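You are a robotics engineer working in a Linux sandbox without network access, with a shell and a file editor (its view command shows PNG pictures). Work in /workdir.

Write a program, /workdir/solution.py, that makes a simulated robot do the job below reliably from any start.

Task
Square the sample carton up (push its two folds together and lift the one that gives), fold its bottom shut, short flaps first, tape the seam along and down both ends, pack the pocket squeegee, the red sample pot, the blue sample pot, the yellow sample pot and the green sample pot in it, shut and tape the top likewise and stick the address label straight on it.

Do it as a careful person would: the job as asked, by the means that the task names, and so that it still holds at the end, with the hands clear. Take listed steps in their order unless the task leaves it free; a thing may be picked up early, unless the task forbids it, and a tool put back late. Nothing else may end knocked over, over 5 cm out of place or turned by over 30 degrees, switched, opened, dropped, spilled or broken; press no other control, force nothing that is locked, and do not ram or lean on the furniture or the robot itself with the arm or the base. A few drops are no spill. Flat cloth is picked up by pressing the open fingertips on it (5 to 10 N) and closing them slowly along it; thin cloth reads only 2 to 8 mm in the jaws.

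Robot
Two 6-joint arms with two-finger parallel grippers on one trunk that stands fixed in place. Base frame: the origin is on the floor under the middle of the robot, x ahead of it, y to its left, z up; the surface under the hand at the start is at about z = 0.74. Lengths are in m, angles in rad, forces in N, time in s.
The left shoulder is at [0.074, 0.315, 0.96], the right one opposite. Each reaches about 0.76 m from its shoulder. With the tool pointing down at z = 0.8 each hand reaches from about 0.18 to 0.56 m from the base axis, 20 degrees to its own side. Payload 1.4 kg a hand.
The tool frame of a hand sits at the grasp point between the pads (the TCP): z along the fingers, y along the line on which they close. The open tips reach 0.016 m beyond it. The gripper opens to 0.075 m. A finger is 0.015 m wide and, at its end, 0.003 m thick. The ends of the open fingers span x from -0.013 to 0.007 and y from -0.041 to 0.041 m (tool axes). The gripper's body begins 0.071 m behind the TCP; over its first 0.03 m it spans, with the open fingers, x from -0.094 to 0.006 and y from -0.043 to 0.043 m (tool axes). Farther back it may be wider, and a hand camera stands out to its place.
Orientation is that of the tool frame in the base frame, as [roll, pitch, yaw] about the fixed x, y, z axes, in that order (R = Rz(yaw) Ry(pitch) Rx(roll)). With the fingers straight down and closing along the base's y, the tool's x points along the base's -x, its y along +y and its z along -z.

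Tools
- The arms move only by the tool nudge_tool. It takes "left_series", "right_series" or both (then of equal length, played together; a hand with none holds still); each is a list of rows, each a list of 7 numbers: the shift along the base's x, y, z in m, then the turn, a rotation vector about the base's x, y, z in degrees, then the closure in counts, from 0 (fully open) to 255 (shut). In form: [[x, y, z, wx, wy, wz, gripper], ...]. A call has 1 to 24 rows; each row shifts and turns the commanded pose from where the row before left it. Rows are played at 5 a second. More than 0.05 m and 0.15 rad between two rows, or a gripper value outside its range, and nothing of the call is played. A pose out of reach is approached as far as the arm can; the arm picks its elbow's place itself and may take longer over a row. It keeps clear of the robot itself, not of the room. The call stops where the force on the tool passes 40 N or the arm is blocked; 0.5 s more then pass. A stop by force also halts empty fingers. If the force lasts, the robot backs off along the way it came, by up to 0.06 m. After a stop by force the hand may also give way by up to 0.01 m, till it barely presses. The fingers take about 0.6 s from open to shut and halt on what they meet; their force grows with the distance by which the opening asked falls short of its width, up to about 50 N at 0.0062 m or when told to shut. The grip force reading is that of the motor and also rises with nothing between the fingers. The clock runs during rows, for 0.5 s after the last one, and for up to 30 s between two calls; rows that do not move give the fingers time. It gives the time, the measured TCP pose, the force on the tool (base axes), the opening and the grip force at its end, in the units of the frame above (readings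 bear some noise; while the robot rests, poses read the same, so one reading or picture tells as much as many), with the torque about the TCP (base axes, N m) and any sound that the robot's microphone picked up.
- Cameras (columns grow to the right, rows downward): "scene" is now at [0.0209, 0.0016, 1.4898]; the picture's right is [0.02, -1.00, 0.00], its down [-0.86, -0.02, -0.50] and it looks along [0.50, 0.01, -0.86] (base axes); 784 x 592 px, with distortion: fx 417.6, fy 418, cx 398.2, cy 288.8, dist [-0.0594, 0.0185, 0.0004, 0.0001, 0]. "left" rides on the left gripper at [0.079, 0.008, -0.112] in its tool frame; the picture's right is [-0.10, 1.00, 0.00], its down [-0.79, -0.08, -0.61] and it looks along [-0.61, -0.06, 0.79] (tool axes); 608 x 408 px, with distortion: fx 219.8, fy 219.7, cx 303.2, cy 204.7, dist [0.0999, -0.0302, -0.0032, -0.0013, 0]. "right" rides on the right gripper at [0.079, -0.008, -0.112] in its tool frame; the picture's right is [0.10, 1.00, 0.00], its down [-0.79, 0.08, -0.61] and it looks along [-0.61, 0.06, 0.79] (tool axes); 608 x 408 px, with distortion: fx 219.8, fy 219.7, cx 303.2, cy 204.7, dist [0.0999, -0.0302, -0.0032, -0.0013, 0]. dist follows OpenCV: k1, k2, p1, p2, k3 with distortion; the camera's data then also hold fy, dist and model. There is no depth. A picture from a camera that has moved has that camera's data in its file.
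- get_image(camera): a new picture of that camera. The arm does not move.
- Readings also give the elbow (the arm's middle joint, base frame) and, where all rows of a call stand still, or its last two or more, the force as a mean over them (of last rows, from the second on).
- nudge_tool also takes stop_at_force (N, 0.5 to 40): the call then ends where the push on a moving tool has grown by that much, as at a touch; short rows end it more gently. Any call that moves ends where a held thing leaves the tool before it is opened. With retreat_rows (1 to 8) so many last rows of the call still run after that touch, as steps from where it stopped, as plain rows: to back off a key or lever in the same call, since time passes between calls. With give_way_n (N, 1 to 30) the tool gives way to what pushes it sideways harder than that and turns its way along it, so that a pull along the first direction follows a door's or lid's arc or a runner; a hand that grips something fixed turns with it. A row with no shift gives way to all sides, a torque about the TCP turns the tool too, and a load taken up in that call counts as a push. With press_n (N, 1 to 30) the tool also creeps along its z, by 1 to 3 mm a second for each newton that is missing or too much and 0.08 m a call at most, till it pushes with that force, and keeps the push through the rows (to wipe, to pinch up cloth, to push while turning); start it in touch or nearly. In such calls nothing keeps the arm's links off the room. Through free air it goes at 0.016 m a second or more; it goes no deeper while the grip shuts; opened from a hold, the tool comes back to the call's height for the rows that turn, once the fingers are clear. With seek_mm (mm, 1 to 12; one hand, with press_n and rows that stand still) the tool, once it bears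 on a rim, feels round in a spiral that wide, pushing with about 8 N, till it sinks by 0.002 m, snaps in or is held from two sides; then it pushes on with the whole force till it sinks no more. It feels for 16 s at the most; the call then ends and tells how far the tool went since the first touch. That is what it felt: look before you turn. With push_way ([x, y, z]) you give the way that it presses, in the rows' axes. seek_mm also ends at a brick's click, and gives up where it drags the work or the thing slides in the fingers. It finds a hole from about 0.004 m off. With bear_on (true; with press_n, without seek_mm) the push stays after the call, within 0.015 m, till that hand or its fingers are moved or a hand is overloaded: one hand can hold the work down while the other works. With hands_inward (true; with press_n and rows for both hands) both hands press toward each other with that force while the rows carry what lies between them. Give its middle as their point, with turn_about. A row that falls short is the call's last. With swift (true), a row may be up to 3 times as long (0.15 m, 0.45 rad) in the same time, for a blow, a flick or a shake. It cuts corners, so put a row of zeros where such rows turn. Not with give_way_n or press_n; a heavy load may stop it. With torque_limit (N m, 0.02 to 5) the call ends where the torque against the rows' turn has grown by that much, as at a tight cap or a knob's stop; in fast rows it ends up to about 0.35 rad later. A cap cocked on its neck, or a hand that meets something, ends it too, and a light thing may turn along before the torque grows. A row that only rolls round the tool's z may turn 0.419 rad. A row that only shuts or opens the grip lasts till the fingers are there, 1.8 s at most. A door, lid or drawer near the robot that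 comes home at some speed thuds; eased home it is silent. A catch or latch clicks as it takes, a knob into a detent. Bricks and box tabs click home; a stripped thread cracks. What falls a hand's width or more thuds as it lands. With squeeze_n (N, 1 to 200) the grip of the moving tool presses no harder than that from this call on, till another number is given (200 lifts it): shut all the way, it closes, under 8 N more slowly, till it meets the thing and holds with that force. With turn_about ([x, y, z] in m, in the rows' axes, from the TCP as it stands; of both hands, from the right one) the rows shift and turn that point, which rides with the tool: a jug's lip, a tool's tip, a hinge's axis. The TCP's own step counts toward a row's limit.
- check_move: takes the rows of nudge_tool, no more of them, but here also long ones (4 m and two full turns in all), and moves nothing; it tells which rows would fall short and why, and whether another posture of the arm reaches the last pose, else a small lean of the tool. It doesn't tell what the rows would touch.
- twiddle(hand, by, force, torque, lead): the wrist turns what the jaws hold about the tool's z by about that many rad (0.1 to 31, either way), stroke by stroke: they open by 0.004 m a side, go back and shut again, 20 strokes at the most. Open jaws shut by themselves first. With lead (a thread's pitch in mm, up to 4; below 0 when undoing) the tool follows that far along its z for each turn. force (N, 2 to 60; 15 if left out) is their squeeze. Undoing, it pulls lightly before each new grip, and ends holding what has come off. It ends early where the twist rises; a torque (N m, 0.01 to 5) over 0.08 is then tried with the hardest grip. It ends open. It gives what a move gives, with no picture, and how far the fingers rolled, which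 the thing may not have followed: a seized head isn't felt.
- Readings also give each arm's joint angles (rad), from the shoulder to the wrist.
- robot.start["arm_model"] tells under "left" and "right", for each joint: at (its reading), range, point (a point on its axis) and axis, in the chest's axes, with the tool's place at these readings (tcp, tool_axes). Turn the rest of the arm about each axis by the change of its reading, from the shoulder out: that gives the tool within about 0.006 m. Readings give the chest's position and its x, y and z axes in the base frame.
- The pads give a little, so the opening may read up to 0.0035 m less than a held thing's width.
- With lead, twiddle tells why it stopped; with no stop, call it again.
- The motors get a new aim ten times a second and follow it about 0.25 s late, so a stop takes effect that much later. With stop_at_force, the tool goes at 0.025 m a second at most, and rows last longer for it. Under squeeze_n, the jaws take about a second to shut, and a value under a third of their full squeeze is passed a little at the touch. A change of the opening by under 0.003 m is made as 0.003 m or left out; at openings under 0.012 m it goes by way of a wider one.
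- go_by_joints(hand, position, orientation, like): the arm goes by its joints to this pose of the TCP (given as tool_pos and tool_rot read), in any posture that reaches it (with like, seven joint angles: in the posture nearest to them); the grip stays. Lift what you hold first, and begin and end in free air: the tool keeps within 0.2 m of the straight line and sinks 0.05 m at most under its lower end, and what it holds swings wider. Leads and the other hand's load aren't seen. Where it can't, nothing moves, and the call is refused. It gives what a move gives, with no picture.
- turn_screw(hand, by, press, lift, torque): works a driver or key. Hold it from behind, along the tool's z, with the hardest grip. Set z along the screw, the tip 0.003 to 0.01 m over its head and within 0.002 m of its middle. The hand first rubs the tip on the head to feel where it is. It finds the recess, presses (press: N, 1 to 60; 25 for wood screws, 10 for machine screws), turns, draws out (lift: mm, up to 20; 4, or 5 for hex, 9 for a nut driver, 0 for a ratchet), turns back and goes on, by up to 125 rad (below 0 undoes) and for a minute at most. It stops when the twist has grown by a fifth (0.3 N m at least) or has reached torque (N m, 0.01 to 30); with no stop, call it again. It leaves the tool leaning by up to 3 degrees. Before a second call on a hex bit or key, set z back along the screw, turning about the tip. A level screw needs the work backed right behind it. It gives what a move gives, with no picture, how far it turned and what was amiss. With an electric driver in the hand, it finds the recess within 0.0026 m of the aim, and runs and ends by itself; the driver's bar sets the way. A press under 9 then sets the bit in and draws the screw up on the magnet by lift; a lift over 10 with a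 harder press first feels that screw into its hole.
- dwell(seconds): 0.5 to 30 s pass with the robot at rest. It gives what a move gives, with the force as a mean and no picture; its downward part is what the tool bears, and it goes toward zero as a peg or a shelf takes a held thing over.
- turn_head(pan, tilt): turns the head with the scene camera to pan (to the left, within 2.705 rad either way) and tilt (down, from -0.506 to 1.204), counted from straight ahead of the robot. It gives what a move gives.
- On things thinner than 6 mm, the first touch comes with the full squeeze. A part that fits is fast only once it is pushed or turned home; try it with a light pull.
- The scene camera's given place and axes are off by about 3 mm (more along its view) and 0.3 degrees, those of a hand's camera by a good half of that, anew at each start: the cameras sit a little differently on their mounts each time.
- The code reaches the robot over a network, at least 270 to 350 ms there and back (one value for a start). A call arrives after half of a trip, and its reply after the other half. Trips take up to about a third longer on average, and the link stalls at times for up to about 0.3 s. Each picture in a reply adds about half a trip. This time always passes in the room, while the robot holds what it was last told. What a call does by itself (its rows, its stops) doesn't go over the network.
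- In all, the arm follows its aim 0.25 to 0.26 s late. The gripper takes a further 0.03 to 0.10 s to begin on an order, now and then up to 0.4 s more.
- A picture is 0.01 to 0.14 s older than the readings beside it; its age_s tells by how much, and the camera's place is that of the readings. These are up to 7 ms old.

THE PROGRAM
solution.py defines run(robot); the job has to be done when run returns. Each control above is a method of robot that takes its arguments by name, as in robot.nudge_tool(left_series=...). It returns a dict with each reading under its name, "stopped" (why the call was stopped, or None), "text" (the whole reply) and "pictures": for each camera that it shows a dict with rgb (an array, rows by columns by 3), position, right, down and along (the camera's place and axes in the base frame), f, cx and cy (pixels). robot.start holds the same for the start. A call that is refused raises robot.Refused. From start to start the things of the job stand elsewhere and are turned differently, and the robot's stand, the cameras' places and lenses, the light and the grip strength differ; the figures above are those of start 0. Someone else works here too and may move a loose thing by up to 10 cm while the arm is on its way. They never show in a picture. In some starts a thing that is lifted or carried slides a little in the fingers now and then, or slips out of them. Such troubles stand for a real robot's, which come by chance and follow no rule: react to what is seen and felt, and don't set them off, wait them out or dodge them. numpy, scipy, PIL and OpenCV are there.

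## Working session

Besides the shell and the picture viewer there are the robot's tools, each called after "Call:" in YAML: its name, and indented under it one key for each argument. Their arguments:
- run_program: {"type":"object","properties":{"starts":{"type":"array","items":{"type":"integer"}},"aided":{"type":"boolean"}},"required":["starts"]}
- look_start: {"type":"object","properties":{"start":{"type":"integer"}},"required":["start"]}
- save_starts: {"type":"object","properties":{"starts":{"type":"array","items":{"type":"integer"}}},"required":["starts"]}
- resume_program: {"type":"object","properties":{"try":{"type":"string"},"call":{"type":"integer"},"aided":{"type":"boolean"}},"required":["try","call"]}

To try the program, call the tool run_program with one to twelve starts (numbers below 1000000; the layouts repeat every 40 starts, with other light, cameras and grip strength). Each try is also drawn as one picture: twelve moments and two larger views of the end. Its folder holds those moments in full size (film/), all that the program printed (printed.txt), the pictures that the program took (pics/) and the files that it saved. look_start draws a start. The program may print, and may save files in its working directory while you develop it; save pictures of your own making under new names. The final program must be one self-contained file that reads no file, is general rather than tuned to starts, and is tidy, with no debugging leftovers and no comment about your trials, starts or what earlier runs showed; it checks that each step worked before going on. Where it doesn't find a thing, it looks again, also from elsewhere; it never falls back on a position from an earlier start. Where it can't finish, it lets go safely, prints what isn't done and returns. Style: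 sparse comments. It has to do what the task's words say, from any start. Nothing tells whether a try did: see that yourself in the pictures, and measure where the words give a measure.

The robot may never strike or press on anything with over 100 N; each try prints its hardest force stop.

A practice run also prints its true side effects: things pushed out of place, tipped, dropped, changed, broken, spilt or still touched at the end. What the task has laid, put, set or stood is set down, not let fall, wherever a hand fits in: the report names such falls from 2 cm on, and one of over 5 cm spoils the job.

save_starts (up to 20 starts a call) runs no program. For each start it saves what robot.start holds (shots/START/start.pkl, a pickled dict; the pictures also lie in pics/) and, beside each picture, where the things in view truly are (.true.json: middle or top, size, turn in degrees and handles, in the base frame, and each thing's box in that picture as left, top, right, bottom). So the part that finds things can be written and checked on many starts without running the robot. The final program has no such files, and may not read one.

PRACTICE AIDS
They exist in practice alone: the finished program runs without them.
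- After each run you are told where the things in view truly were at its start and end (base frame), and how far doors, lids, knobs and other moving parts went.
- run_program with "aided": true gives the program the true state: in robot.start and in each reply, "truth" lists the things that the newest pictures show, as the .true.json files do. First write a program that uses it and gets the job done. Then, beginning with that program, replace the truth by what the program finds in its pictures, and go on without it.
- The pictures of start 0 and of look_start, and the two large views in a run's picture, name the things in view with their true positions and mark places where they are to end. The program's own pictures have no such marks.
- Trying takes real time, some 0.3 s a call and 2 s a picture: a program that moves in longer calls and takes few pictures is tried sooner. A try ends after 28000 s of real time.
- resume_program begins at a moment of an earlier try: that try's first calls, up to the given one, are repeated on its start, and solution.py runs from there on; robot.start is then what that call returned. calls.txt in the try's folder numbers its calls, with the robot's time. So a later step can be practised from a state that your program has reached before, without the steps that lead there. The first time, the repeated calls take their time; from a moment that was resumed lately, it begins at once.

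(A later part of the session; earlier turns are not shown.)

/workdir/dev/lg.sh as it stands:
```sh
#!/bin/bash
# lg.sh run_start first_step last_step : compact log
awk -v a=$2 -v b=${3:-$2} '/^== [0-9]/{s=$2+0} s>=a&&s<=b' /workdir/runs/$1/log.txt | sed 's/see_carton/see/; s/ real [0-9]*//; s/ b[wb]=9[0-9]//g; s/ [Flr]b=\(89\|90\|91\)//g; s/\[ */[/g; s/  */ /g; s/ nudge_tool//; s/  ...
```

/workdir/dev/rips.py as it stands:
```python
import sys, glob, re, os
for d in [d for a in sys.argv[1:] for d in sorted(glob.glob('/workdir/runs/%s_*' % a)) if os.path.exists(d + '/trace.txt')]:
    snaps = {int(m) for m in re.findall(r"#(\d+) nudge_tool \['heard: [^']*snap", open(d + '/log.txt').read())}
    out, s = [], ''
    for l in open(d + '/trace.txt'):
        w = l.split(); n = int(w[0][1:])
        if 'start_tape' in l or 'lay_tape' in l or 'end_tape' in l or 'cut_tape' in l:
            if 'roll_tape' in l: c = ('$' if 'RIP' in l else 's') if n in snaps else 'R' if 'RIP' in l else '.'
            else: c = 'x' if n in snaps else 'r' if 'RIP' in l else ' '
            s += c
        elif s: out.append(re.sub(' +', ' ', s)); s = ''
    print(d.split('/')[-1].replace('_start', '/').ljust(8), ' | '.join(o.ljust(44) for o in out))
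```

Call:
run_program:
  starts: [116,118,134,142,125,139,157,133,109,100,135,119]
  aided: true

```text
start 116: the program ran to its end; ended at 2222 s after 921 calls; force stops 0; side effects: none; picture: runs/110_start116/film.png
truly, at the start (base frame, m): sample carton middle [0.359, -0.085, 0.742], turned -64.0 degrees; pocket squeegee middle [0.494, 0.16, 0.755], turned 52.0 degrees; sample carton inside top [0.319, -0.105, 0.818], turned -64.0 degrees; red sample pot middle [0.406, 0.18, 0.765], turned 37.0 degrees; blue sample pot middle [0.463, 0.245, 0.765], turned 46.0 degrees; yellow sample pot middle [0.342, 0.236, 0.765], turned 55.0 degrees; green sample pot middle [0.399, 0.301, 0.765], turned 64.0 degrees; address label middle [0.5, -0.433, 0.815], turned -83.0 degrees; goods tray middle [0.435, 0.212, 0.746], turned 49.0 degrees; sample carton left top flap middle [0.422, -0.021, 0.748], turned to 0.0 degrees (shut 90.0, open 0.0); sample carton back bottom flap middle [0.346, -0.259, 0.751], turned to 0.0 degrees (shut 90.0, open 0.0); red tape gun middle [0.417, -0.599, 0.769], turned -3.0 degrees; sample carton left wall middle [0.346, -0.058, 0.748], turned to 2.0 degrees (shut 90.0, open 0.0); label feeder middle [0.526, -0.43, 0.777], turned -83.0 degrees; sample carton front top flap middle [0.439, -0.046, 0.742], turned to 0.0 degrees (shut 90.0, open 0.0); sample carton left bottom flap middle [0.27, -0.096, 0.748], turned to 0.0 degrees (shut 90.0, open 0.0)
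truly, at the end (base frame, m): green sample pot middle [0.386, -0.137, 0.768], turned -44.0 degrees; address label middle [0.385, -0.065, 0.845], turned 0.0 degrees; red tape gun middle [0.429, -0.609, 0.769], turned 14.0 degrees; label feeder middle [0.526, -0.43, 0.777], turned -83.0 degrees; goods tray middle [0.435, 0.212, 0.746], turned 49.0 degrees; sample carton right wall middle [0.413, -0.172, 0.792], turned to 88.5 degrees (shut 90.0, open 0.0); sample carton right top flap middle [0.412, -0.134, 0.839], turned to 89.9 degrees (shut 90.0, open 0.0)
truly, parts that move: sample carton left top flap turns from 90 (shut) to 0 (open) degrees: 0 at the start, -49.3 to 151.7 on the way, 92 at the end; sample carton back bottom flap turns from 90 (shut) to 0 (open) degrees: 0 at the start, -1.4 to 90.4 on the way, 90 at the end; sample carton left wall turns from 90 (shut) to 0 (open) degrees: 2 at the start, 2 to 135 on the way, 88.5 at the end; sample carton front top flap turns from 90 (shut) to 0 (open) degrees: 0 at the start, -11.7 to 90.4 on the way, 90.2 at the end; sample carton left bottom flap turns from 90 (shut) to 0 (open) degrees: 0 at the start, 0 to 149.6 on the way, 89.7 at the end; sample carton back wall turns from 90 (shut) to 0 (open) degrees: 178 at the start, 45 to 178 on the way, 91.5 at the end; sample carton front bottom flap turns from 90 (shut) to 0 (open) degrees: 0 at the start, -1.5 to 90.4 on the way, 90 at the end; sample carton back top flap turns from 90 (shut) to 0 (open) degrees: 0 at the start, -22.9 to 90.4 on the way, 90.2 at the end

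start 118: the program ran to its end; ended at 2158 s after 901 calls; force stops 0; side effects: none; picture: runs/110_start118/film.png
truly, at the start (base frame, m): sample carton middle [0.39, 0.06, 0.742], turned -90.0 degrees; pocket squeegee middle [0.498, 0.356, 0.755], turned 85.0 degrees; sample carton inside top [0.345, 0.06, 0.818], turned -90.0 degrees; red sample pot middle [0.414, 0.324, 0.765], turned 70.0 degrees; blue sample pot middle [0.426, 0.41, 0.765], turned 79.0 degrees; yellow sample pot middle [0.33, 0.336, 0.765], turned 88.0 degrees; green sample pot middle [0.342, 0.422, 0.765], turned 97.0 degrees; address label middle [0.534, -0.3, 0.815], turned -90.0 degrees; sample carton front bottom flap middle [0.301, 0.06, 0.742], turned to 0.0 degrees (shut 90.0, open 0.0); sample carton left bottom flap middle [0.305, 0.09, 0.748], turned to 0.0 degrees (shut 90.0, open 0.0); sample carton back bottom flap middle [0.301, -0.09, 0.751], turned to 0.0 degrees (shut 90.0, open 0.0); sample carton left wall middle [0.39, 0.09, 0.748], turned to 2.0 degrees (shut 90.0, open 0.0); sample carton back wall middle [0.39, -0.09, 0.751], turned to 178.0 degrees (shut 90.0, open 0.0); sample carton left top flap middle [0.475, 0.09, 0.748], turned to 0.0 degrees (shut 90.0, open 0.0); sample carton front top flap middle [0.479, 0.06, 0.742], turned to 0.0 degrees (shut 90.0, open 0.0); sample carton back top flap middle [0.479, -0.09, 0.751], turned to 0.0 degrees (shut 90.0, open 0.0)
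truly, at the end (base frame, m): sample carton middle [0.488, -0.058, 0.792], turned -90.0 degrees; green sample pot middle [0.388, -0.133, 0.768], turned -32.0 degrees; address label middle [0.385, -0.06, 0.845], turned -1.0 degrees; red tape gun middle [0.411, -0.437, 0.769], turned 25.0 degrees; goods tray middle [0.42, 0.367, 0.746], turned 82.0 degrees; label feeder middle [0.56, -0.3, 0.777], turned -90.0 degrees; sample carton right top flap middle [0.41, -0.127, 0.839], turned to 89.9 degrees (shut 90.0, open 0.0)
truly, parts that move: sample carton front bottom flap turns from 90 (shut) to 0 (open) degrees: 0 at the start, -1.5 to 90.4 on the way, 90 at the end; sample carton left bottom flap turns from 90 (shut) to 0 (open) degrees: 0 at the start, 0 to 150.5 on the way, 89.7 at the end; sample carton back bottom flap turns from 90 (shut) to 0 (open) degrees: 0 at the start, -1.3 to 90.4 on the way, 90 at the end; sample carton left wall turns from 90 (shut) to 0 (open) degrees: 2 at the start, 2 to 135 on the way, 89.4 at the end; sample carton back wall turns from 90 (shut) to 0 (open) degrees: 178 at the start, 45 to 178 on the way, 90.6 at the end; sample carton left top flap turns from 90 (shut) to 0 (open) degrees: 0 at the start, -45.9 to 151 on the way, 91.6 at the end; sample carton front top flap turns from 90 (shut) to 0 (open) degrees: 0 at the start, -14.2 to 90.4 on the way, 90.2 at the end; sample carton back top flap turns from 90 (shut) to 0 (open) degrees: 0 at the start, -22.7 to 90.4 on the way, 90.2 at the end

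start 134: the program ran to its end; ended at 2047 s after 870 calls; force stops 0; side effects: none; picture: runs/110_start134/film.png
truly, at the start (base frame, m): sample carton middle [0.467, -0.148, 0.742], turned -75.0 degrees; pocket squeegee middle [0.433, 0.227, 0.755], turned -126.0 degrees; sample carton inside top [0.424, -0.159, 0.818], turned -75.0 degrees; red sample pot middle [0.521, 0.212, 0.765], turned -141.0 degrees; blue sample pot middle [0.468, 0.145, 0.765], turned -132.0 degrees; yellow sample pot middle [0.588, 0.159, 0.765], turned -123.0 degrees; green sample pot middle [0.534, 0.091, 0.765], turned -114.0 degrees; address label middle [0.585, -0.486, 0.815], turned -74.0 degrees; sample carton left bottom flap middle [0.378, -0.14, 0.748], turned to 0.0 degrees (shut 90.0, open 0.0); sample carton front bottom flap middle [0.382, -0.17, 0.742], turned to 0.0 degrees (shut 90.0, open 0.0); sample carton left wall middle [0.46, -0.118, 0.748], turned to 2.0 degrees (shut 90.0, open 0.0); sample carton back bottom flap middle [0.42, -0.315, 0.751], turned to 0.0 degrees (shut 90.0, open 0.0); sample carton back wall middle [0.506, -0.292, 0.751], turned to 178.0 degrees (shut 90.0, open 0.0); sample carton left top flap middle [0.542, -0.097, 0.748], turned to 0.0 degrees (shut 90.0, open 0.0); sample carton front top flap middle [0.553, -0.125, 0.742], turned to 0.0 degrees (shut 90.0, open 0.0); sample carton back top flap middle [0.592, -0.27, 0.751], turned to 0.0 degrees (shut 90.0, open 0.0)
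truly, at the end (base frame, m): sample carton middle [0.482, -0.063, 0.792], turned -93.0 degrees; green sample pot middle [0.377, -0.133, 0.768], turned 176.0 degrees; address label middle [0.374, -0.062, 0.845], turned -2.0 degrees; red tape gun middle [0.485, -0.642, 0.769], turned 15.0 degrees; label feeder middle [0.61, -0.478, 0.777], turned -74.0 degrees; sample carton right wall middle [0.399, -0.168, 0.792], turned to 87.5 degrees (shut 90.0, open 0.0); sample carton right top flap middle [0.4, -0.13, 0.839], turned to 89.9 degrees (shut 90.0, open 0.0)
truly, parts that move: sample carton left bottom flap turns from 90 (shut) to 0 (open) degrees: 0 at the start, 0 to 149.7 on the way, 89.7 at the end; sample carton front bottom flap turns from 90 (shut) to 0 (open) degrees: 0 at the start, 0 to 90.3 on the way, 90 at the end; sample carton left wall turns from 90 (shut) to 0 (open) degrees: 2 at the start, 2 to 135 on the way, 87.5 at the end; sample carton back bottom flap turns from 90 (shut) to 0 (open) degrees: 0 at the start, 0 to 90.4 on the way, 90 at the end; sample carton back wall turns from 90 (shut) to 0 (open) degrees: 178 at the start, 45 to 178 on the way, 92.5 at the end; sample carton left top flap turns from 90 (shut) to 0 (open) degrees: 0 at the start, -48.3 to 149.8 on the way, 90.9 at the end; sample carton front top flap turns from 90 (shut) to 0 (open) degrees: 0 at the start, -14.4 to 90.3 on the way, 90.2 at the end; sample carton back top flap turns from 90 (shut) to 0 (open) degrees: 0 at the start, -22.3 to 90.4 on the way, 90.2 at the end

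start 142: the program ran to its end; ended at 1571 s after 633 calls; force stops 0; side effects: sample yellow on the floor; sample yellow was dropped, not set down; picture: runs/110_start142/film.png
truly, at the start (base frame, m): sample carton middle [0.517, 0.077, 0.742], turned -82.0 degrees; pocket squeegee middle [0.56, 0.301, 0.755], turned 45.0 degrees; sample carton inside top [0.473, 0.071, 0.818], turned -82.0 degrees; red sample pot middle [0.476, 0.331, 0.765], turned 30.0 degrees; blue sample pot middle [0.54, 0.388, 0.765], turned 39.0 degrees; yellow sample pot middle [0.419, 0.395, 0.765], turned 48.0 degrees; green sample pot middle [0.483, 0.452, 0.765], turned 57.0 degrees; address label middle [0.684, -0.35, 0.815], turned -90.0 degrees; sample carton back bottom flap middle [0.451, -0.084, 0.751], turned to 0.0 degrees (shut 90.0, open 0.0); sample carton front bottom flap middle [0.429, 0.064, 0.742], turned to 0.0 degrees (shut 90.0, open 0.0); sample carton right bottom flap middle [0.459, -0.113, 0.744], turned to -0.0 degrees (shut 90.0, open 0.0); sample carton left bottom flap middle [0.429, 0.095, 0.748], turned to 0.0 degrees (shut 90.0, open 0.0); sample carton back wall middle [0.539, -0.071, 0.751], turned to 178.0 degrees (shut 90.0, open 0.0); sample carton left wall middle [0.513, 0.107, 0.748], turned to 2.0 degrees (shut 90.0, open 0.0); goods tray middle [0.508, 0.36, 0.746], turned 42.0 degrees; sample carton back top flap middle [0.627, -0.058, 0.751], turned to 0.0 degrees (shut 90.0, open 0.0)
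truly, at the end (base frame, m): sample carton middle [0.499, 0.064, 0.792], turned -77.0 degrees; pocket squeegee middle [0.318, 1.139, 0.011], turned 126.0 degrees; red sample pot middle [0.489, 0.325, 0.765], turned 32.0 degrees; blue sample pot middle [0.55, 0.384, 0.765], turned 40.0 degrees; yellow sample pot middle [0.27, 0.624, 0.027], turned -166.0 degrees; green sample pot middle [0.498, 0.455, 0.765], turned 44.0 degrees; address label middle [0.684, -0.35, 0.815], turned -90.0 degrees; red tape gun middle [0.57, -0.485, 0.769], turned 31.0 degrees; goods tray middle [0.525, 0.351, 0.746], turned 44.0 degrees; sample carton left top flap middle [0.397, 0.16, 0.875], turned to -19.9 degrees (shut 90.0, open 0.0); sample carton left wall middle [0.4, 0.147, 0.792], turned to 87.5 degrees (shut 90.0, open 0.0)
truly, parts that move: sample carton back bottom flap turns from 90 (shut) to 0 (open) degrees: 0 at the start, 0 to 90.4 on the way, 90.2 at the end; sample carton front bottom flap turns from 90 (shut) to 0 (open) degrees: 0 at the start, -1.2 to 90.4 on the way, 90.1 at the end; sample carton right bottom flap turns from 90 (shut) to 0 (open) degrees: -0 at the start, -0 to 149.6 on the way, 89.9 at the end; sample carton left bottom flap turns from 90 (shut) to 0 (open) degrees: 0 at the start, 0 to 150.3 on the way, 89.9 at the end; sample carton back wall turns from 90 (shut) to 0 (open) degrees: 178 at the start, 45 to 178 on the way, 92.5 at the end; sample carton left wall turns from 90 (shut) to 0 (open) degrees: 2 at the start, 2 to 135 on the way, 87.5 at the end; sample carton back top flap turns from 90 (shut) to 0 (open) degrees: 0 at the start, -0.5 to 2.1 on the way, 0.6 at the end; sample carton front top flap turns from 90 (shut) to 0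 (open) degrees: 0 at the start, -0.4 to 2.1 on the way, 0.6 at the end

start 125: the program did not end by itself; ended at 361 s after 153 calls; force stops 0; side effects: none; picture: runs/110_start125/film.png
truly, at the start (base frame, m): sample carton middle [0.49, 0.011, 0.742], turned -81.0 degrees; pocket squeegee middle [0.65, 0.386, 0.755], turned 128.0 degrees; sample carton inside top [0.446, 0.004, 0.818], turned -81.0 degrees; red sample pot middle [0.609, 0.306, 0.765], turned 113.0 degrees; blue sample pot middle [0.561, 0.376, 0.765], turned 122.0 degrees; yellow sample pot middle [0.539, 0.257, 0.765], turned 131.0 degrees; green sample pot middle [0.491, 0.328, 0.765], turned 140.0 degrees; address label middle [0.602, -0.335, 0.815], turned -89.0 degrees; sample carton left bottom flap middle [0.402, 0.027, 0.748], turned to 0.0 degrees (shut 90.0, open 0.0); sample carton front bottom flap middle [0.402, -0.003, 0.742], turned to 0.0 degrees (shut 90.0, open 0.0); sample carton back bottom flap middle [0.425, -0.151, 0.751], turned to 0.0 degrees (shut 90.0, open 0.0); sample carton left wall middle [0.485, 0.04, 0.748], turned to 2.0 degrees (shut 90.0, open 0.0); sample carton back wall middle [0.513, -0.138, 0.751], turned to 178.0 degrees (shut 90.0, open 0.0); sample carton left top flap middle [0.569, 0.053, 0.748], turned to 0.0 degrees (shut 90.0, open 0.0); sample carton front top flap middle [0.578, 0.024, 0.742], turned to 0.0 degrees (shut 90.0, open 0.0); sample carton back top flap middle [0.601, -0.124, 0.751], turned to 0.0 degrees (shut 90.0, open 0.0)
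truly, at the end (base frame, m): sample carton middle [0.39, -0.077, 0.742], turned -94.0 degrees; pocket squeegee middle [0.65, 0.386, 0.755], turned 128.0 degrees; sample carton inside top [0.345, -0.074, 0.818], turned -94.0 degrees; red sample pot middle [0.609, 0.306, 0.765], turned 113.0 degrees; blue sample pot middle [0.561, 0.376, 0.765], turned 122.0 degrees; yellow sample pot middle [0.539, 0.257, 0.765], turned 131.0 degrees; green sample pot middle [0.491, 0.328, 0.765], turned 140.0 degrees; address label middle [0.602, -0.335, 0.815], turned -89.0 degrees; red tape gun middle [0.503, -0.519, 0.769], turned 11.0 degrees; sample carton right bottom flap middle [0.298, -0.174, 0.818], turned to -0.1 degrees (shut 90.0, open 0.0); sample carton right wall middle [0.383, -0.18, 0.819], turned to 92.8 degrees (shut 90.0, open 0.0); sample carton right top flap middle [0.468, -0.185, 0.818], turned to 0.4 degrees (shut 90.0, open 0.0); goods tray middle [0.585, 0.341, 0.746], turned 125.0 degrees
truly, parts that move: sample carton left bottom flap turns from 90 (shut) to 0 (open) degrees: 0 at the start, 0 to 0 on the way, 0 at the end; sample carton front bottom flap turns from 90 (shut) to 0 (open) degrees: 0 at the start, 0 to 0.1 on the way, 0.1 at the end; sample carton back bottom flap turns from 90 (shut) to 0 (open) degrees: 0 at the start, 0 to 0 on the way, 0 at the end; sample carton left wall turns from 90 (shut) to 0 (open) degrees: 2 at the start, 2 to 135 on the way, 92.9 at the end; sample carton back wall turns from 90 (shut) to 0 (open) degrees: 178 at the start, 45 to 178 on the way, 87.1 at the end; sample carton left top flap turns from 90 (shut) to 0 (open) degrees: 0 at the start, 0 to 1.4 on the way, 1.3 at the end; sample carton front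 top flap turns from 90 (shut) to 0 (open) degrees: 0 at the start, 0 to 0.1 on the way, 0.1 at the end; sample carton back top flap turns from 90 (shut) to 0 (open) degrees: 0 at the start, 0 to 0 on the way, 0 at the end

start 139: the program ran to its end; ended at 2296 s after 942 calls; force stops 0; side effects: none; picture: runs/110_start139/film.png
truly, at the start (base frame, m): sample carton middle [0.347, -0.058, 0.742], turned -110.0 degrees; pocket squeegee middle [0.364, 0.306, 0.755], turned 166.0 degrees; sample carton inside top [0.305, -0.043, 0.818], turned -110.0 degrees; red sample pot middle [0.382, 0.218, 0.765], turned 151.0 degrees; blue sample pot middle [0.3, 0.243, 0.765], turned 160.0 degrees; yellow sample pot middle [0.358, 0.137, 0.765], turned 169.0 degrees; green sample pot middle [0.276, 0.161, 0.765], turned 178.0 degrees; address label middle [0.484, -0.4, 0.815], turned -90.0 degrees; sample carton front bottom flap middle [0.263, -0.028, 0.742], turned to 0.0 degrees (shut 90.0, open 0.0); sample carton back bottom flap middle [0.212, -0.169, 0.751], turned to 0.0 degrees (shut 90.0, open 0.0); goods tray middle [0.341, 0.231, 0.746], turned 163.0 degrees; sample carton left bottom flap middle [0.277, -0.001, 0.748], turned to 0.0 degrees (shut 90.0, open 0.0); sample carton back wall middle [0.296, -0.199, 0.751], turned to 178.0 degrees (shut 90.0, open 0.0); sample carton left wall middle [0.357, -0.03, 0.748], turned to 2.0 degrees (shut 90.0, open 0.0); sample carton left top flap middle [0.437, -0.058, 0.748], turned to 0.0 degrees (shut 90.0, open 0.0); sample carton front top flap middle [0.43, -0.088, 0.742], turned to 0.0 degrees (shut 90.0, open 0.0)
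truly, at the end (base frame, m): sample carton middle [0.486, -0.06, 0.792], turned -92.0 degrees; green sample pot middle [0.382, -0.133, 0.768], turned 148.0 degrees; address label middle [0.379, -0.056, 0.845], turned -1.0 degrees; red tape gun middle [0.366, -0.546, 0.769], turned 14.0 degrees; label feeder middle [0.51, -0.4, 0.777], turned -90.0 degrees; goods tray middle [0.341, 0.231, 0.746], turned 163.0 degrees; sample carton right wall middle [0.405, -0.167, 0.792], turned to 87.7 degrees (shut 90.0, open 0.0); sample carton right top flap middle [0.406, -0.129, 0.839], turned to 89.9 degrees (shut 90.0, open 0.0)
truly, parts that move: sample carton front bottom flap turns from 90 (shut) to 0 (open) degrees: 0 at the start, -0.7 to 90.4 on the way, 90 at the end; sample carton back bottom flap turns from 90 (shut) to 0 (open) degrees: 0 at the start, 0 to 90.5 on the way, 90 at the end; sample carton left bottom flap turns from 90 (shut) to 0 (open) degrees: 0 at the start, 0 to 151.4 on the way, 89.7 at the end; sample carton back wall turns from 90 (shut) to 0 (open) degrees: 178 at the start, 45 to 178 on the way, 92.3 at the end; sample carton left wall turns from 90 (shut) to 0 (open) degrees: 2 at the start, 2 to 135 on the way, 87.7 at the end; sample carton left top flap turns from 90 (shut) to 0 (open) degrees: 0 at the start, -46.1 to 151.7 on the way, 91.9 at the end; sample carton front top flap turns from 90 (shut) to 0 (open) degrees: 0 at the start, -14.2 to 90.4 on the way, 90.2 at the end; sample carton back top flap turns from 90 (shut) to 0 (open) degrees: 0 at the start, -20.6 to 90.4 on the way, 90.2 at the end

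start 157: the program ran to its end; ended at 2267 s after 928 calls; force stops 0; side effects: none; picture: runs/110_start157/film.png
truly, at the start (base frame, m): sample carton middle [0.428, -0.084, 0.742], turned -134.0 degrees; pocket squeegee middle [0.574, 0.19, 0.755], turned 91.0 degrees; sample carton inside top [0.396, -0.054, 0.818], turned -134.0 degrees; red sample pot middle [0.494, 0.15, 0.765], turned 76.0 degrees; blue sample pot middle [0.497, 0.236, 0.765], turned 85.0 degrees; yellow sample pot middle [0.409, 0.153, 0.765], turned 94.0 degrees; green sample pot middle [0.412, 0.239, 0.765], turned 103.0 degrees; address label middle [0.479, -0.485, 0.815], turned -90.0 degrees; sample carton right top flap middle [0.365, -0.273, 0.744], turned to -0.0 degrees (shut 90.0, open 0.0); label feeder middle [0.505, -0.485, 0.777], turned -90.0 degrees; sample carton back top flap middle [0.388, -0.254, 0.751], turned to 0.0 degrees (shut 90.0, open 0.0); sample carton right wall middle [0.303, -0.215, 0.744], turned to 2.0 degrees (shut 90.0, open 0.0); red tape gun middle [0.399, -0.671, 0.769], turned 8.0 degrees; sample carton back wall middle [0.324, -0.193, 0.751], turned to 178.0 degrees (shut 90.0, open 0.0); sample carton right bottom flap middle [0.242, -0.156, 0.744], turned to -0.0 degrees (shut 90.0, open 0.0); sample carton back bottom flap middle [0.26, -0.131, 0.751], turned to 0.0 degrees (shut 90.0, open 0.0)
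truly, at the end (base frame, m): sample carton middle [0.489, -0.06, 0.792], turned -91.0 degrees; green sample pot middle [0.389, -0.13, 0.768], turned 12.0 degrees; address label middle [0.382, -0.063, 0.845], turned -1.0 degrees; red tape gun middle [0.401, -0.671, 0.769], turned 10.0 degrees; label feeder middle [0.505, -0.485, 0.777], turned -90.0 degrees; sample carton right wall middle [0.41, -0.169, 0.792], turned to 87.5 degrees (shut 90.0, open 0.0); sample carton right top flap middle [0.409, -0.131, 0.839], turned to 89.9 degrees (shut 90.0, open 0.0)
truly, parts that move: sample carton right top flap turns from 90 (shut) to 0 (open) degrees: -0 at the start, -46.3 to 127 on the way, 89.9 at the end; sample carton back top flap turns from 90 (shut) to 0 (open) degrees: 0 at the start, -22.1 to 90.4 on the way, 90.2 at the end; sample carton right wall turns from 90 (shut) to 0 (open) degrees: 2 at the start, 2 to 135 on the way, 87.5 at the end; sample carton back wall turns from 90 (shut) to 0 (open) degrees: 178 at the start, 45 to 178 on the way, 92.5 at the end; sample carton right bottom flap turns from 90 (shut) to 0 (open) degrees: -0 at the start, -0.1 to 151.3 on the way, 89.7 at the end; sample carton back bottom flap turns from 90 (shut) to 0 (open) degrees: 0 at the start, 0 to 90.4 on the way, 90 at the end; sample carton front bottom flap turns from 90 (shut) to 0 (open) degrees: 0 at the start, -0.2 to 90.4 on the way, 90 at the end; sample carton left bottom flap turns from 90 (shut) to 0 (open) degrees: 0 at the start, 0 to 150.4 on the way, 89.7 at the end

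start 133: the program ran to its end; ended at 2222 s after 899 calls; force stops 0; side effects: none; picture: runs/110_start133/film.png
truly, at the start (base frame, m): sample carton middle [0.35, -0.091, 0.742], turned -91.0 degrees; pocket squeegee middle [0.393, 0.201, 0.755], turned -85.0 degrees; sample carton inside top [0.305, -0.09, 0.818], turned -91.0 degrees; red sample pot middle [0.471, 0.246, 0.765], turned -100.0 degrees; blue sample pot middle [0.473, 0.16, 0.765], turned -91.0 degrees; yellow sample pot middle [0.556, 0.249, 0.765], turned -82.0 degrees; green sample pot middle [0.558, 0.163, 0.765], turned -73.0 degrees; address label middle [0.43, -0.466, 0.815], turned -110.0 degrees; sample carton left wall middle [0.351, -0.06, 0.748], turned to 2.0 degrees (shut 90.0, open 0.0); sample carton left bottom flap middle [0.266, -0.059, 0.748], turned to 0.0 degrees (shut 90.0, open 0.0); sample carton front bottom flap middle [0.261, -0.089, 0.742], turned to 0.0 degrees (shut 90.0, open 0.0); sample carton left top flap middle [0.436, -0.062, 0.748], turned to 0.0 degrees (shut 90.0, open 0.0); sample carton front top flap middle [0.439, -0.092, 0.742], turned to 0.0 degrees (shut 90.0, open 0.0); sample carton back wall middle [0.347, -0.24, 0.751], turned to 178.0 degrees (shut 90.0, open 0.0); sample carton back bottom flap middle [0.258, -0.238, 0.751], turned to 0.0 degrees (shut 90.0, open 0.0); sample carton back top flap middle [0.435, -0.242, 0.751], turned to 0.0 degrees (shut 90.0, open 0.0)
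truly, at the end (base frame, m): green sample pot middle [0.381, -0.14, 0.768], turned -163.0 degrees; address label middle [0.381, -0.067, 0.845], turned -2.0 degrees; red tape gun middle [0.37, -0.633, 0.769], turned -1.0 degrees; label feeder middle [0.448, -0.486, 0.777], turned -97.0 degrees; sample carton right wall middle [0.407, -0.172, 0.792], turned to 88.6 degrees (shut 90.0, open 0.0); sample carton right top flap middle [0.407, -0.134, 0.839], turned to 89.9 degrees (shut 90.0, open 0.0); goods tray middle [0.472, 0.203, 0.746], turned -88.0 degrees
truly, parts that move: sample carton left wall turns from 90 (shut) to 0 (open) degrees: 2 at the start, 2 to 135 on the way, 88.6 at the end; sample carton left bottom flap turns from 90 (shut) to 0 (open) degrees: 0 at the start, 0 to 149.9 on the way, 89.7 at the end; sample carton front bottom flap turns from 90 (shut) to 0 (open) degrees: 0 at the start, 0 to 90.4 on the way, 90 at the end; sample carton left top flap turns from 90 (shut) to 0 (open) degrees: 0 at the start, -46.1 to 151.6 on the way, 91.9 at the end; sample carton front top flap turns from 90 (shut) to 0 (open) degrees: 0 at the start, -12.6 to 90.4 on the way, 90.2 at the end; sample carton back wall turns from 90 (shut) to 0 (open) degrees: 178 at the start, 45 to 178 on the way, 91.4 at the end; sample carton back bottom flap turns from 90 (shut) to 0 (open) degrees: 0 at the start, 0 to 90.4 on the way, 90 at the end; sample carton back top flap turns from 90 (shut) to 0 (open) degrees: 0 at the start, -21.5 to 90.4 on the way, 90.2 at the end

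start 109: the program ran to its end; ended at 2116 s after 860 calls; force stops 0; side effects: none; picture: runs/110_start109/film.png
truly, at the start (base frame, m): sample carton middle [0.436, -0.15, 0.742], turned -112.0 degrees; pocket squeegee middle [0.516, 0.101, 0.755], turned 59.0 degrees; sample carton inside top [0.395, -0.133, 0.818], turned -112.0 degrees; red sample pot middle [0.426, 0.11, 0.765], turned 44.0 degrees; blue sample pot middle [0.475, 0.181, 0.765], turned 53.0 degrees; yellow sample pot middle [0.356, 0.159, 0.765], turned 62.0 degrees; green sample pot middle [0.405, 0.229, 0.765], turned 71.0 degrees; address label middle [0.521, -0.489, 0.815], turned -80.0 degrees; sample carton back bottom flap middle [0.297, -0.255, 0.751], turned to 0.0 degrees (shut 90.0, open 0.0); sample carton back wall middle [0.379, -0.289, 0.751], turned to 178.0 degrees (shut 90.0, open 0.0); sample carton front bottom flap middle [0.354, -0.116, 0.742], turned to 0.0 degrees (shut 90.0, open 0.0); sample carton left bottom flap middle [0.369, -0.09, 0.748], turned to 0.0 degrees (shut 90.0, open 0.0); sample carton left wall middle [0.447, -0.122, 0.748], turned to 2.0 degrees (shut 90.0, open 0.0); sample carton back top flap middle [0.462, -0.322, 0.751], turned to 0.0 degrees (shut 90.0, open 0.0); sample carton front top flap middle [0.518, -0.184, 0.742], turned to 0.0 degrees (shut 90.0, open 0.0); sample carton left top flap middle [0.526, -0.154, 0.748], turned to 0.0 degrees (shut 90.0, open 0.0)
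truly, at the end (base frame, m): sample carton middle [0.443, -0.091, 0.792], turned -92.0 degrees; green sample pot middle [0.336, -0.163, 0.768], turned -19.0 degrees; address label middle [0.336, -0.093, 0.845], turned -2.0 degrees; red tape gun middle [0.462, -0.661, 0.769], turned 12.0 degrees; label feeder middle [0.546, -0.485, 0.777], turned -80.0 degrees; sample carton right wall middle [0.362, -0.199, 0.792], turned to 87.4 degrees (shut 90.0, open 0.0); sample carton right top flap middle [0.362, -0.16, 0.839], turned to 89.9 degrees (shut 90.0, open 0.0)
truly, parts that move: sample carton back bottom flap turns from 90 (shut) to 0 (open) degrees: 0 at the start, 0 to 90.4 on the way, 90 at the end; sample carton back wall turns from 90 (shut) to 0 (open) degrees: 178 at the start, 45 to 178 on the way, 92.6 at the end; sample carton front bottom flap turns from 90 (shut) to 0 (open) degrees: 0 at the start, -0.7 to 90.4 on the way, 90 at the end; sample carton left bottom flap turns from 90 (shut) to 0 (open) degrees: 0 at the start, 0 to 151.4 on the way, 89.7 at the end; sample carton left wall turns from 90 (shut) to 0 (open) degrees: 2 at the start, 2 to 135 on the way, 87.4 at the end; sample carton back top flap turns from 90 (shut) to 0 (open) degrees: 0 at the start, -21.8 to 90.4 on the way, 90.2 at the end; sample carton front top flap turns from 90 (shut) to 0 (open) degrees: 0 at the start, -13.9 to 90.4 on the way, 90.2 at the end; sample carton left top flap turns from 90 (shut) to 0 (open) degrees: 0 at the start, -48.9 to 151.7 on the way, 92.1 at the end

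start 100: the program ran to its end; ended at 2255 s after 939 calls; force stops 0; side effects: none; picture: runs/110_start100/film.png
truly, at the start (base frame, m): sample carton middle [0.514, 0.087, 0.742], turned -116.0 degrees; pocket squeegee middle [0.469, 0.414, 0.755], turned -120.0 degrees; sample carton inside top [0.474, 0.106, 0.818], turned -116.0 degrees; red sample pot middle [0.559, 0.408, 0.765], turned -135.0 degrees; blue sample pot middle [0.513, 0.336, 0.765], turned -126.0 degrees; yellow sample pot middle [0.631, 0.362, 0.765], turned -117.0 degrees; green sample pot middle [0.584, 0.29, 0.765], turned -108.0 degrees; address label middle [0.634, -0.3, 0.815], turned -90.0 degrees; sample carton back bottom flap middle [0.368, -0.009, 0.751], turned to 0.0 degrees (shut 90.0, open 0.0); sample carton right bottom flap middle [0.358, -0.037, 0.744], turned to -0.0 degrees (shut 90.0, open 0.0); sample carton back wall middle [0.448, -0.048, 0.751], turned to 178.0 degrees (shut 90.0, open 0.0); sample carton front bottom flap middle [0.434, 0.126, 0.742], turned to 0.0 degrees (shut 90.0, open 0.0); sample carton left bottom flap middle [0.451, 0.151, 0.748], turned to 0.0 degrees (shut 90.0, open 0.0); sample carton back top flap middle [0.528, -0.087, 0.751], turned to 0.0 degrees (shut 90.0, open 0.0); sample carton left wall middle [0.527, 0.114, 0.748], turned to 2.0 degrees (shut 90.0, open 0.0); sample carton front top flap middle [0.594, 0.047, 0.742], turned to 0.0 degrees (shut 90.0, open 0.0)
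truly, at the end (base frame, m): green sample pot middle [0.387, -0.133, 0.768], turned 162.0 degrees; address label middle [0.39, -0.058, 0.846], turned -2.0 degrees; red tape gun middle [0.494, -0.432, 0.769], turned 9.0 degrees; goods tray middle [0.536, 0.372, 0.746], turned -123.0 degrees; sample carton right wall middle [0.408, -0.167, 0.792], turned to 87.5 degrees (shut 90.0, open 0.0); sample carton right top flap middle [0.408, -0.129, 0.839], turned to 89.9 degrees (shut 90.0, open 0.0)
truly, parts that move: sample carton back bottom flap turns from 90 (shut) to 0 (open) degrees: 0 at the start, -0.6 to 90.4 on the way, 90 at the end; sample carton right bottom flap turns from 90 (shut) to 0 (open) degrees: -0 at the start, -0 to 149.4 on the way, 89.7 at the end; sample carton back wall turns from 90 (shut) to 0 (open) degrees: 178 at the start, 45 to 178 on the way, 92.5 at the end; sample carton front bottom flap turns from 90 (shut) to 0 (open) degrees: 0 at the start, -0.4 to 90.4 on the way, 90 at the end; sample carton left bottom flap turns from 90 (shut) to 0 (open) degrees: 0 at the start, 0 to 149.7 on the way, 89.7 at the end; sample carton back top flap turns from 90 (shut) to 0 (open) degrees: 0 at the start, -21.6 to 90.4 on the way, 90.2 at the end; sample carton left wall turns from 90 (shut) to 0 (open) degrees: 2 at the start, 2 to 135 on the way, 87.5 at the end; sample carton front top flap turns from 90 (shut) to 0 (open) degrees: 0 at the start, -14.9 to 90.4 on the way, 90.2 at the end

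start 135: the program ran to its end; ended at 2298 s after 947 calls; force stops 0; side effects: none; picture: runs/110_start135/film.png
truly, at the start (base frame, m): sample carton middle [0.43, -0.096, 0.742], turned -76.0 degrees; pocket squeegee middle [0.379, 0.1, 0.755], turned 17.0 degrees; sample carton inside top [0.387, -0.107, 0.818], turned -76.0 degrees; red sample pot middle [0.319, 0.166, 0.765], turned 2.0 degrees; blue sample pot middle [0.402, 0.187, 0.765], turned 11.0 degrees; yellow sample pot middle [0.298, 0.249, 0.765], turned 20.0 degrees; green sample pot middle [0.382, 0.269, 0.765], turned 29.0 degrees; address label middle [0.498, -0.423, 0.815], turned -93.0 degrees; goods tray middle [0.36, 0.177, 0.746], turned 14.0 degrees; sample carton left bottom flap middle [0.341, -0.087, 0.748], turned to 0.0 degrees (shut 90.0, open 0.0); sample carton front bottom flap middle [0.344, -0.117, 0.742], turned to 0.0 degrees (shut 90.0, open 0.0); sample carton left wall middle [0.423, -0.067, 0.748], turned to 2.0 degrees (shut 90.0, open 0.0); sample carton back bottom flap middle [0.38, -0.263, 0.751], turned to 0.0 degrees (shut 90.0, open 0.0); sample carton back wall middle [0.466, -0.242, 0.751], turned to 178.0 degrees (shut 90.0, open 0.0); sample carton left top flap middle [0.506, -0.047, 0.748], turned to 0.0 degrees (shut 90.0, open 0.0); sample carton front top flap middle [0.517, -0.075, 0.742], turned to 0.0 degrees (shut 90.0, open 0.0)
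truly, at the end (base frame, m): sample carton middle [0.488, -0.087, 0.792], turned -89.0 degrees; sample carton inside top [0.412, -0.088, 0.748], turned -89.0 degrees; green sample pot middle [0.39, -0.16, 0.768], turned -57.0 degrees; address label middle [0.386, -0.089, 0.845], turned 0.0 degrees; red tape gun middle [0.423, -0.629, 0.769], turned 20.0 degrees; label feeder middle [0.524, -0.424, 0.777], turned -93.0 degrees; sample carton right wall middle [0.413, -0.195, 0.792], turned to 89.8 degrees (shut 90.0, open 0.0); sample carton right top flap middle [0.413, -0.157, 0.839], turned to 89.9 degrees (shut 90.0, open 0.0); goods tray middle [0.36, 0.177, 0.746], turned 14.0 degrees
truly, parts that move: sample carton left bottom flap turns from 90 (shut) to 0 (open) degrees: 0 at the start, 0 to 150.1 on the way, 89.7 at the end; sample carton front bottom flap turns from 90 (shut) to 0 (open) degrees: 0 at the start, -0.4 to 90.4 on the way, 90 at the end; sample carton left wall turns from 90 (shut) to 0 (open) degrees: 2 at the start, 2 to 135 on the way, 89.8 at the end; sample carton back bottom flap turns from 90 (shut) to 0 (open) degrees: 0 at the start, 0 to 90.4 on the way, 90 at the end; sample carton back wall turns from 90 (shut) to 0 (open) degrees: 178 at the start, 45 to 178 on the way, 90.2 at the end; sample carton left top flap turns from 90 (shut) to 0 (open) degrees: 0 at the start, -47.2 to 150.6 on the way, 91.4 at the end; sample carton front top flap turns from 90 (shut) to 0 (open) degrees: 0 at the start, -13.2 to 90.3 on the way, 90.2 at the end; sample carton back top flap turns from 90 (shut) to 0 (open) degrees: 0 at the start, -22.7 to 90.4 on the way, 90.2 at the end

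start 119: the program ran to its end; ended at 1611 s after 658 calls; force stops 0; side effects: none; picture: runs/110_start119/film.png
truly, at the start (base frame, m): sample carton middle [0.466, -0.115, 0.742], turned -61.0 degrees; pocket squeegee middle [0.49, 0.309, 0.755], turned -154.0 degrees; sample carton inside top [0.427, -0.136, 0.818], turned -61.0 degrees; red sample pot middle [0.561, 0.253, 0.765], turned -169.0 degrees; blue sample pot middle [0.481, 0.219, 0.765], turned -160.0 degrees; yellow sample pot middle [0.594, 0.174, 0.765], turned -151.0 degrees; green sample pot middle [0.515, 0.141, 0.765], turned -142.0 degrees; address label middle [0.584, -0.442, 0.815], turned -79.0 degrees; sample carton back bottom flap middle [0.461, -0.289, 0.751], turned to 0.0 degrees (shut 90.0, open 0.0); sample carton right bottom flap middle [0.479, -0.313, 0.744], turned to -0.0 degrees (shut 90.0, open 0.0); red tape gun middle [0.488, -0.62, 0.769], turned 20.0 degrees; goods tray middle [0.521, 0.236, 0.746], turned -157.0 degrees; label feeder middle [0.61, -0.437, 0.777], turned -79.0 degrees; sample carton front bottom flap middle [0.388, -0.158, 0.742], turned to 0.0 degrees (shut 90.0, open 0.0); sample carton back wall middle [0.539, -0.245, 0.751], turned to 178.0 degrees (shut 90.0, open 0.0); sample carton left bottom flap middle [0.377, -0.13, 0.748], turned to 0.0 degrees (shut 90.0, open 0.0)
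truly, at the end (base frame, m): sample carton middle [0.514, -0.069, 0.866], turned 14.0 degrees; pocket squeegee middle [0.49, 0.309, 0.755], turned -154.0 degrees; sample carton inside top [0.495, 0.006, 0.911], turned 14.0 degrees; red sample pot middle [0.561, 0.253, 0.765], turned -169.0 degrees; blue sample pot middle [0.481, 0.219, 0.765], turned -160.0 degrees; yellow sample pot middle [0.594, 0.174, 0.765], turned -151.0 degrees; green sample pot middle [0.515, 0.141, 0.765], turned -142.0 degrees; address label middle [0.584, -0.442, 0.815], turned -79.0 degrees; red tape gun middle [0.496, -0.621, 0.769], turned 24.0 degrees; label feeder middle [0.61, -0.437, 0.777], turned -79.0 degrees; goods tray middle [0.521, 0.236, 0.746], turned -157.0 degrees
truly, parts that move: sample carton back bottom flap turns from 90 (shut) to 0 (open) degrees: 0 at the start, -2.1 to 90.4 on the way, 90.3 at the end; sample carton right bottom flap turns from 90 (shut) to 0 (open) degrees: -0 at the start, -0 to 149.5 on the way, 91.5 at the end; sample carton front bottom flap turns from 90 (shut) to 0 (open) degrees: 0 at the start, -1.7 to 90.4 on the way, 90.4 at the end; sample carton back wall turns from 90 (shut) to 0 (open) degrees: 178 at the start, 45 to 178 on the way, 90.9 at the end; sample carton left bottom flap turns from 90 (shut) to 0 (open) degrees: 0 at the start, 0 to 149.7 on the way, 91.4 at the end; sample carton left wall turns from 90 (shut) to 0 (open) degrees: 2 at the start, 2 to 135 on the way, 89.1 at the end; sample carton left top flap turns from 90 (shut) to 0 (open) degrees: 0 at the start, 0 to 0.9 on the way, 0.9 at the end; sample carton front top flap turns from 90 (shut) to 0 (open) degrees: 0 at the start, -12.1 to 2.5 on the way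, -1 at the end
```

```bash
cd /workdir/dev; python3 rips.py 110 | cut -c1-260; grep -h " tab " ../runs/110_*/log.txt | grep -c True; grep " tab " ../runs/110_*/log.txt | grep False | cut -c9-120; echo; tail -12 ../runs/110_start125/log.txt | cut -c1-170; cat ../runs/110_start125/printed.txt | tail -5; tail -3 ../runs/110_start125/calls.txt; ls ../runs/110_start125
```

```text
110/100   . .RRR R..RRR .RRRRRRr .rRR. s.             |  .r.$RR r ...RRR .RRRRRR .rRR.xrs.          
110/109   . .R.R R..RRR .RRRRRR .rR.R s.              |  .r$R.R R..RRR .RRRRRR .rR.Rx s.            
110/116   . .RR. R..RRR .RRRRRR .r.R. .....x          |  .rR$R. R..RRR .RRRRRR .rR.Rx Rs            
110/118   . .RRR R..RRR .RRRRR.r .rR.R s.             |  .r.$RR R..RRR .RRRRRR .rR.Rx s.            
110/119   . .RRR R..RRR .RRRRRR .r.s. . ... .....     |  . .... . .... .                             |  .                                           |  .                                           |  .                                          
110/125  
110/133   . .RR. R..RRR .RRRRRR .rR.R s.              |  .r.$RR R..RRR .RRRRRR .rR.Rx s.            
110/134   . .RRR R..RRR .RRRRRR .r.R. .....x          |  .r.$RR .R.RRR .RRRRRR .rR.Rx .....x        
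110/135   . .RRR r ...RRR .RRRRRR .rRR. s.            |  .r.$RR R..RRR .RRRRRR .rR.Rxrs.            
110/139   . .R.R R..RRR .RRRRRR .rR.R s.              |  .r$R.R R..RRR .RRRRR. .r.RRx s.            
110/142   . .RRR r ...RRR .RRRRR. .r.R. .....x       
110/157   . .RRR r ...RRR .RRRRR. .rR.R s.            |  .r.$RR R..RRR .RRRRRR .rR.Rx s.            
39

  search red [609 304 0.0] err [-0 -2 -0.0]; blue [560 374 0.0] err [-1 -2 -0.0]; yellow [540 256 0.0] err [1 -1 -0.0]; green [491 327 0.0] err [0 -1 -0.0]; squeegee [651
  search tray [583 341 124.2] err [-2 -0 -0.8]
  search feeder [602 -335 -89.5] err [-0 0 -0.5]; gun [505 -519 12.9] err [2 0 1.9]
  #46 see_carton [502 -64 -81.3 2.0 0 0 0 0] 1.06  | T 
  edge 0.282 poster [array([ 0.767, -0.078,  0.87 ])]
== 1 square the carton call 46 t=98 real 103
  #69 see_carton [391 -114 -91.3 2.0 0 0 0 0] 1.05  | T [ 390 -114  746] -91.5 bw=178
  arranged [391 -114 -91.3] need 12 stand 29 clamp 63
  #87 see_carton [388 -127 -91.5 4.7 0 0 0 0] 0.80  | T [ 389 -126  749] -91.5 bw=176
  arranged [388 -127 -91.5] need 12 stand 28 clamp 62
  #106 see_carton [392 -120 -92.2 10.6 0 0 0 0] 0.81  | T [ 394 -119  756] -91.9 bw=170
  #132 see_carton [396 -55 -93.5 83.7 0 0 0 0] 0.86  | T rw=83
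151 356.8 s nudge_tool
152 360.2 s nudge_tool
153 360.7 s get_image
calls.txt
film
film.png
log.txt
pics
printed.txt
solution.py
state_0.pkl
state_1.pkl
trace.txt
v
```

```bash
cd /workdir/dev; W=150 ./lg.sh 110_start119 5 6 | head -60
```

```text
== 5 tape the bottom call 292 t=776
 arranged [425 -131 -49.3] need 19 stand 25 clamp 9
 search gun [491 -613 23.1] err [3 7 3.1]
 #303 hover gun [481 -617 20.8] err [-7 3 0.8] 1.07
 #307 see [425 -132 -49.5 88.0 53 88 53 88] 0.83 | T 
 #321 see [429 -128 -49.4 88.0 90 88 90 88] 0.93 | T [430 -132 866] 38.7 bt=5 Ft=-2 lw=89
 #364 ['heard: snap']
 #400 see [500 -97 -9.9 88.0 90 88 90 88] 0.74 | T 
 taped 1.0
 #400 tab scene True [79 71 71 71 70 57 31 11 2 1]
 arranged [500 -97 -9.9] need -60 stand 63 clamp -304
 search gun [501 -612 25.3] err [3 6 2.3]
 #409 hover gun [492 -615 23.0] err [-6 3 -0.0] 1.09
 #413 see [500 -97 -10.0 88.0 90 88 90 88] 0.77 | T 
 #427 see [503 -95 -12.2 88.0 90 88 90 88] 0.70 | T [502 -96 866] 78.8 bt=4 lw=89
 !! #429 start_tape<tape<attempt right margin -1.23 at 31/32 j3
 !! #430 glide<start_tape<tape right margin -0.32 at 0/1 j3
 !! #431 glide<start_tape<tape right margin -0.32 at 0/1 j3
 !! #432 glide<start_tape<tape right margin -0.32 at 0/1 j3
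 !! #433 roll_tape<start_tape<tape right margin -0.16 at 0/1 j3
 !! #434 start_tape<tape<attempt right margin -0.16 at 0/1 j3
 !! #435 roll_tape<start_tape<tape right margin -0.23 at 0/1 j3
 !! #436 roll_tape<start_tape<tape right margin -0.31 at 0/1 j3
 !! #437 roll_tape<start_tape<tape right margin -0.40 at 0/1 j3
 !! #438 roll_tape<start_tape<tape right margin -0.48 at 0/1 j3
 #460 ['stopped in row 4 (left hand): the arm was blocked (hand on something outside); the commanded pose is now the measured one']
 ** #460 TROUBLE an arm was stopped play<move<start_tape<tape<attempt
 #478 see [502 -68 1.9 88.0 82 88 92 88] 0.73 | T 
 arranged [502 -68 1.9] need -138 stand 64 clamp -362
 search gun [482 -599 25.9] err [3 6 2.9]
 #489 hover gun [472 -602 23.6] err [-7 3 0.6] 1.09
 #493 see [502 -68 1.9 88.0 82 88 92 88] 0.71 | T 
 #507 see [494 -55 9.8 88.0 90 88 90 88] 0.62 | T [504 -72 866] 90.7 bt=2 lw=89
 !! #509 start_tape<tape<attempt right margin -2.64 at 38/39 j4
 !! #510 glide<start_tape<tape right margin -1.79 at 0/1 j4
 !! #511 glide<start_tape<tape right margin -1.79 at 0/1 j4
 !! #512 glide<start_tape<tape right margin -1.79 at 0/1 j4
 !! #513 roll_tape<start_tape<tape right margin -1.63 at 0/1 j4
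 ** #513 TROUBLE the tape gun lost its way on the carton roll_tape<start_tape<tape<attempt
 !! #514 let_go<attempt right margin 0.02 at 0/1 j4
 !! #515 rise<let_go<attempt right margin -0.17 at 0/3 j4
 !! route right return_gun<lay_down<let_go -5
 !! #518 return_gun<lay_down<let_go right margin 0.00 at 0/50 j4
 #528 ['stopped in row 13 (right hand): the arm was blocked; the commanded pose is now the measured one']
 #530 ['right: row 1 (row 1: joint 3, 4 at its end (1 is at the shoulder); short by 0.013 m and 0.052 rad)']
 #532 see [500 -27 9.2 88.0 83 88 95 88] 0.75 | T 
 arranged [500 -27 9.2] need -182 stand 42 clamp -398
 search gun [512 -634 44.9] err [3 6 3.9]
 #545 hover gun [507 -636 42.2] err [-2 4 1.2] 1.14
 #562 hover gun [485 -616 23.6] err [-6 3 0.6] 1.07
 #565 see [500 -28 9.3 88.0 83 88 95 88] 0.75 | T 
 #579 see [466 -10 17.9 88.0 90 88 90 88] 0.45 NOT FOUND | T [500 -24 865] 98.2 bt=14 lw=89
 #581 see [468 -10 17.5 88.0 90 88 90 88] 0.41 NOT FOUND | T [500 -24 865] 98.2 bt=14 lw=89
 #583 see [498 -17 11.1 88.0 90 88 90 88] 0.51 NOT FOUND | T [500 -24 865] 98.2 bt=14 lw=89
 !! #585 start_tape<tape<attempt right margin -2.70 at 37/38 j4
 !! #586 glide<start_tape<tape right margin -1.86 at 0/1 j4
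 !! #587 glide<start_tape<tape right margin -1.86 at 0/1 j4
 !! #588 glide<start_tape<tape right margin -1.86 at 0/1 j4
 !! #589 roll_tape<start_tape<tape right margin -1.70 at 0/1 j4
 ** #589 TROUBLE the tape gun lost its way on the carton roll_tape<start_tape<tape<attempt
```

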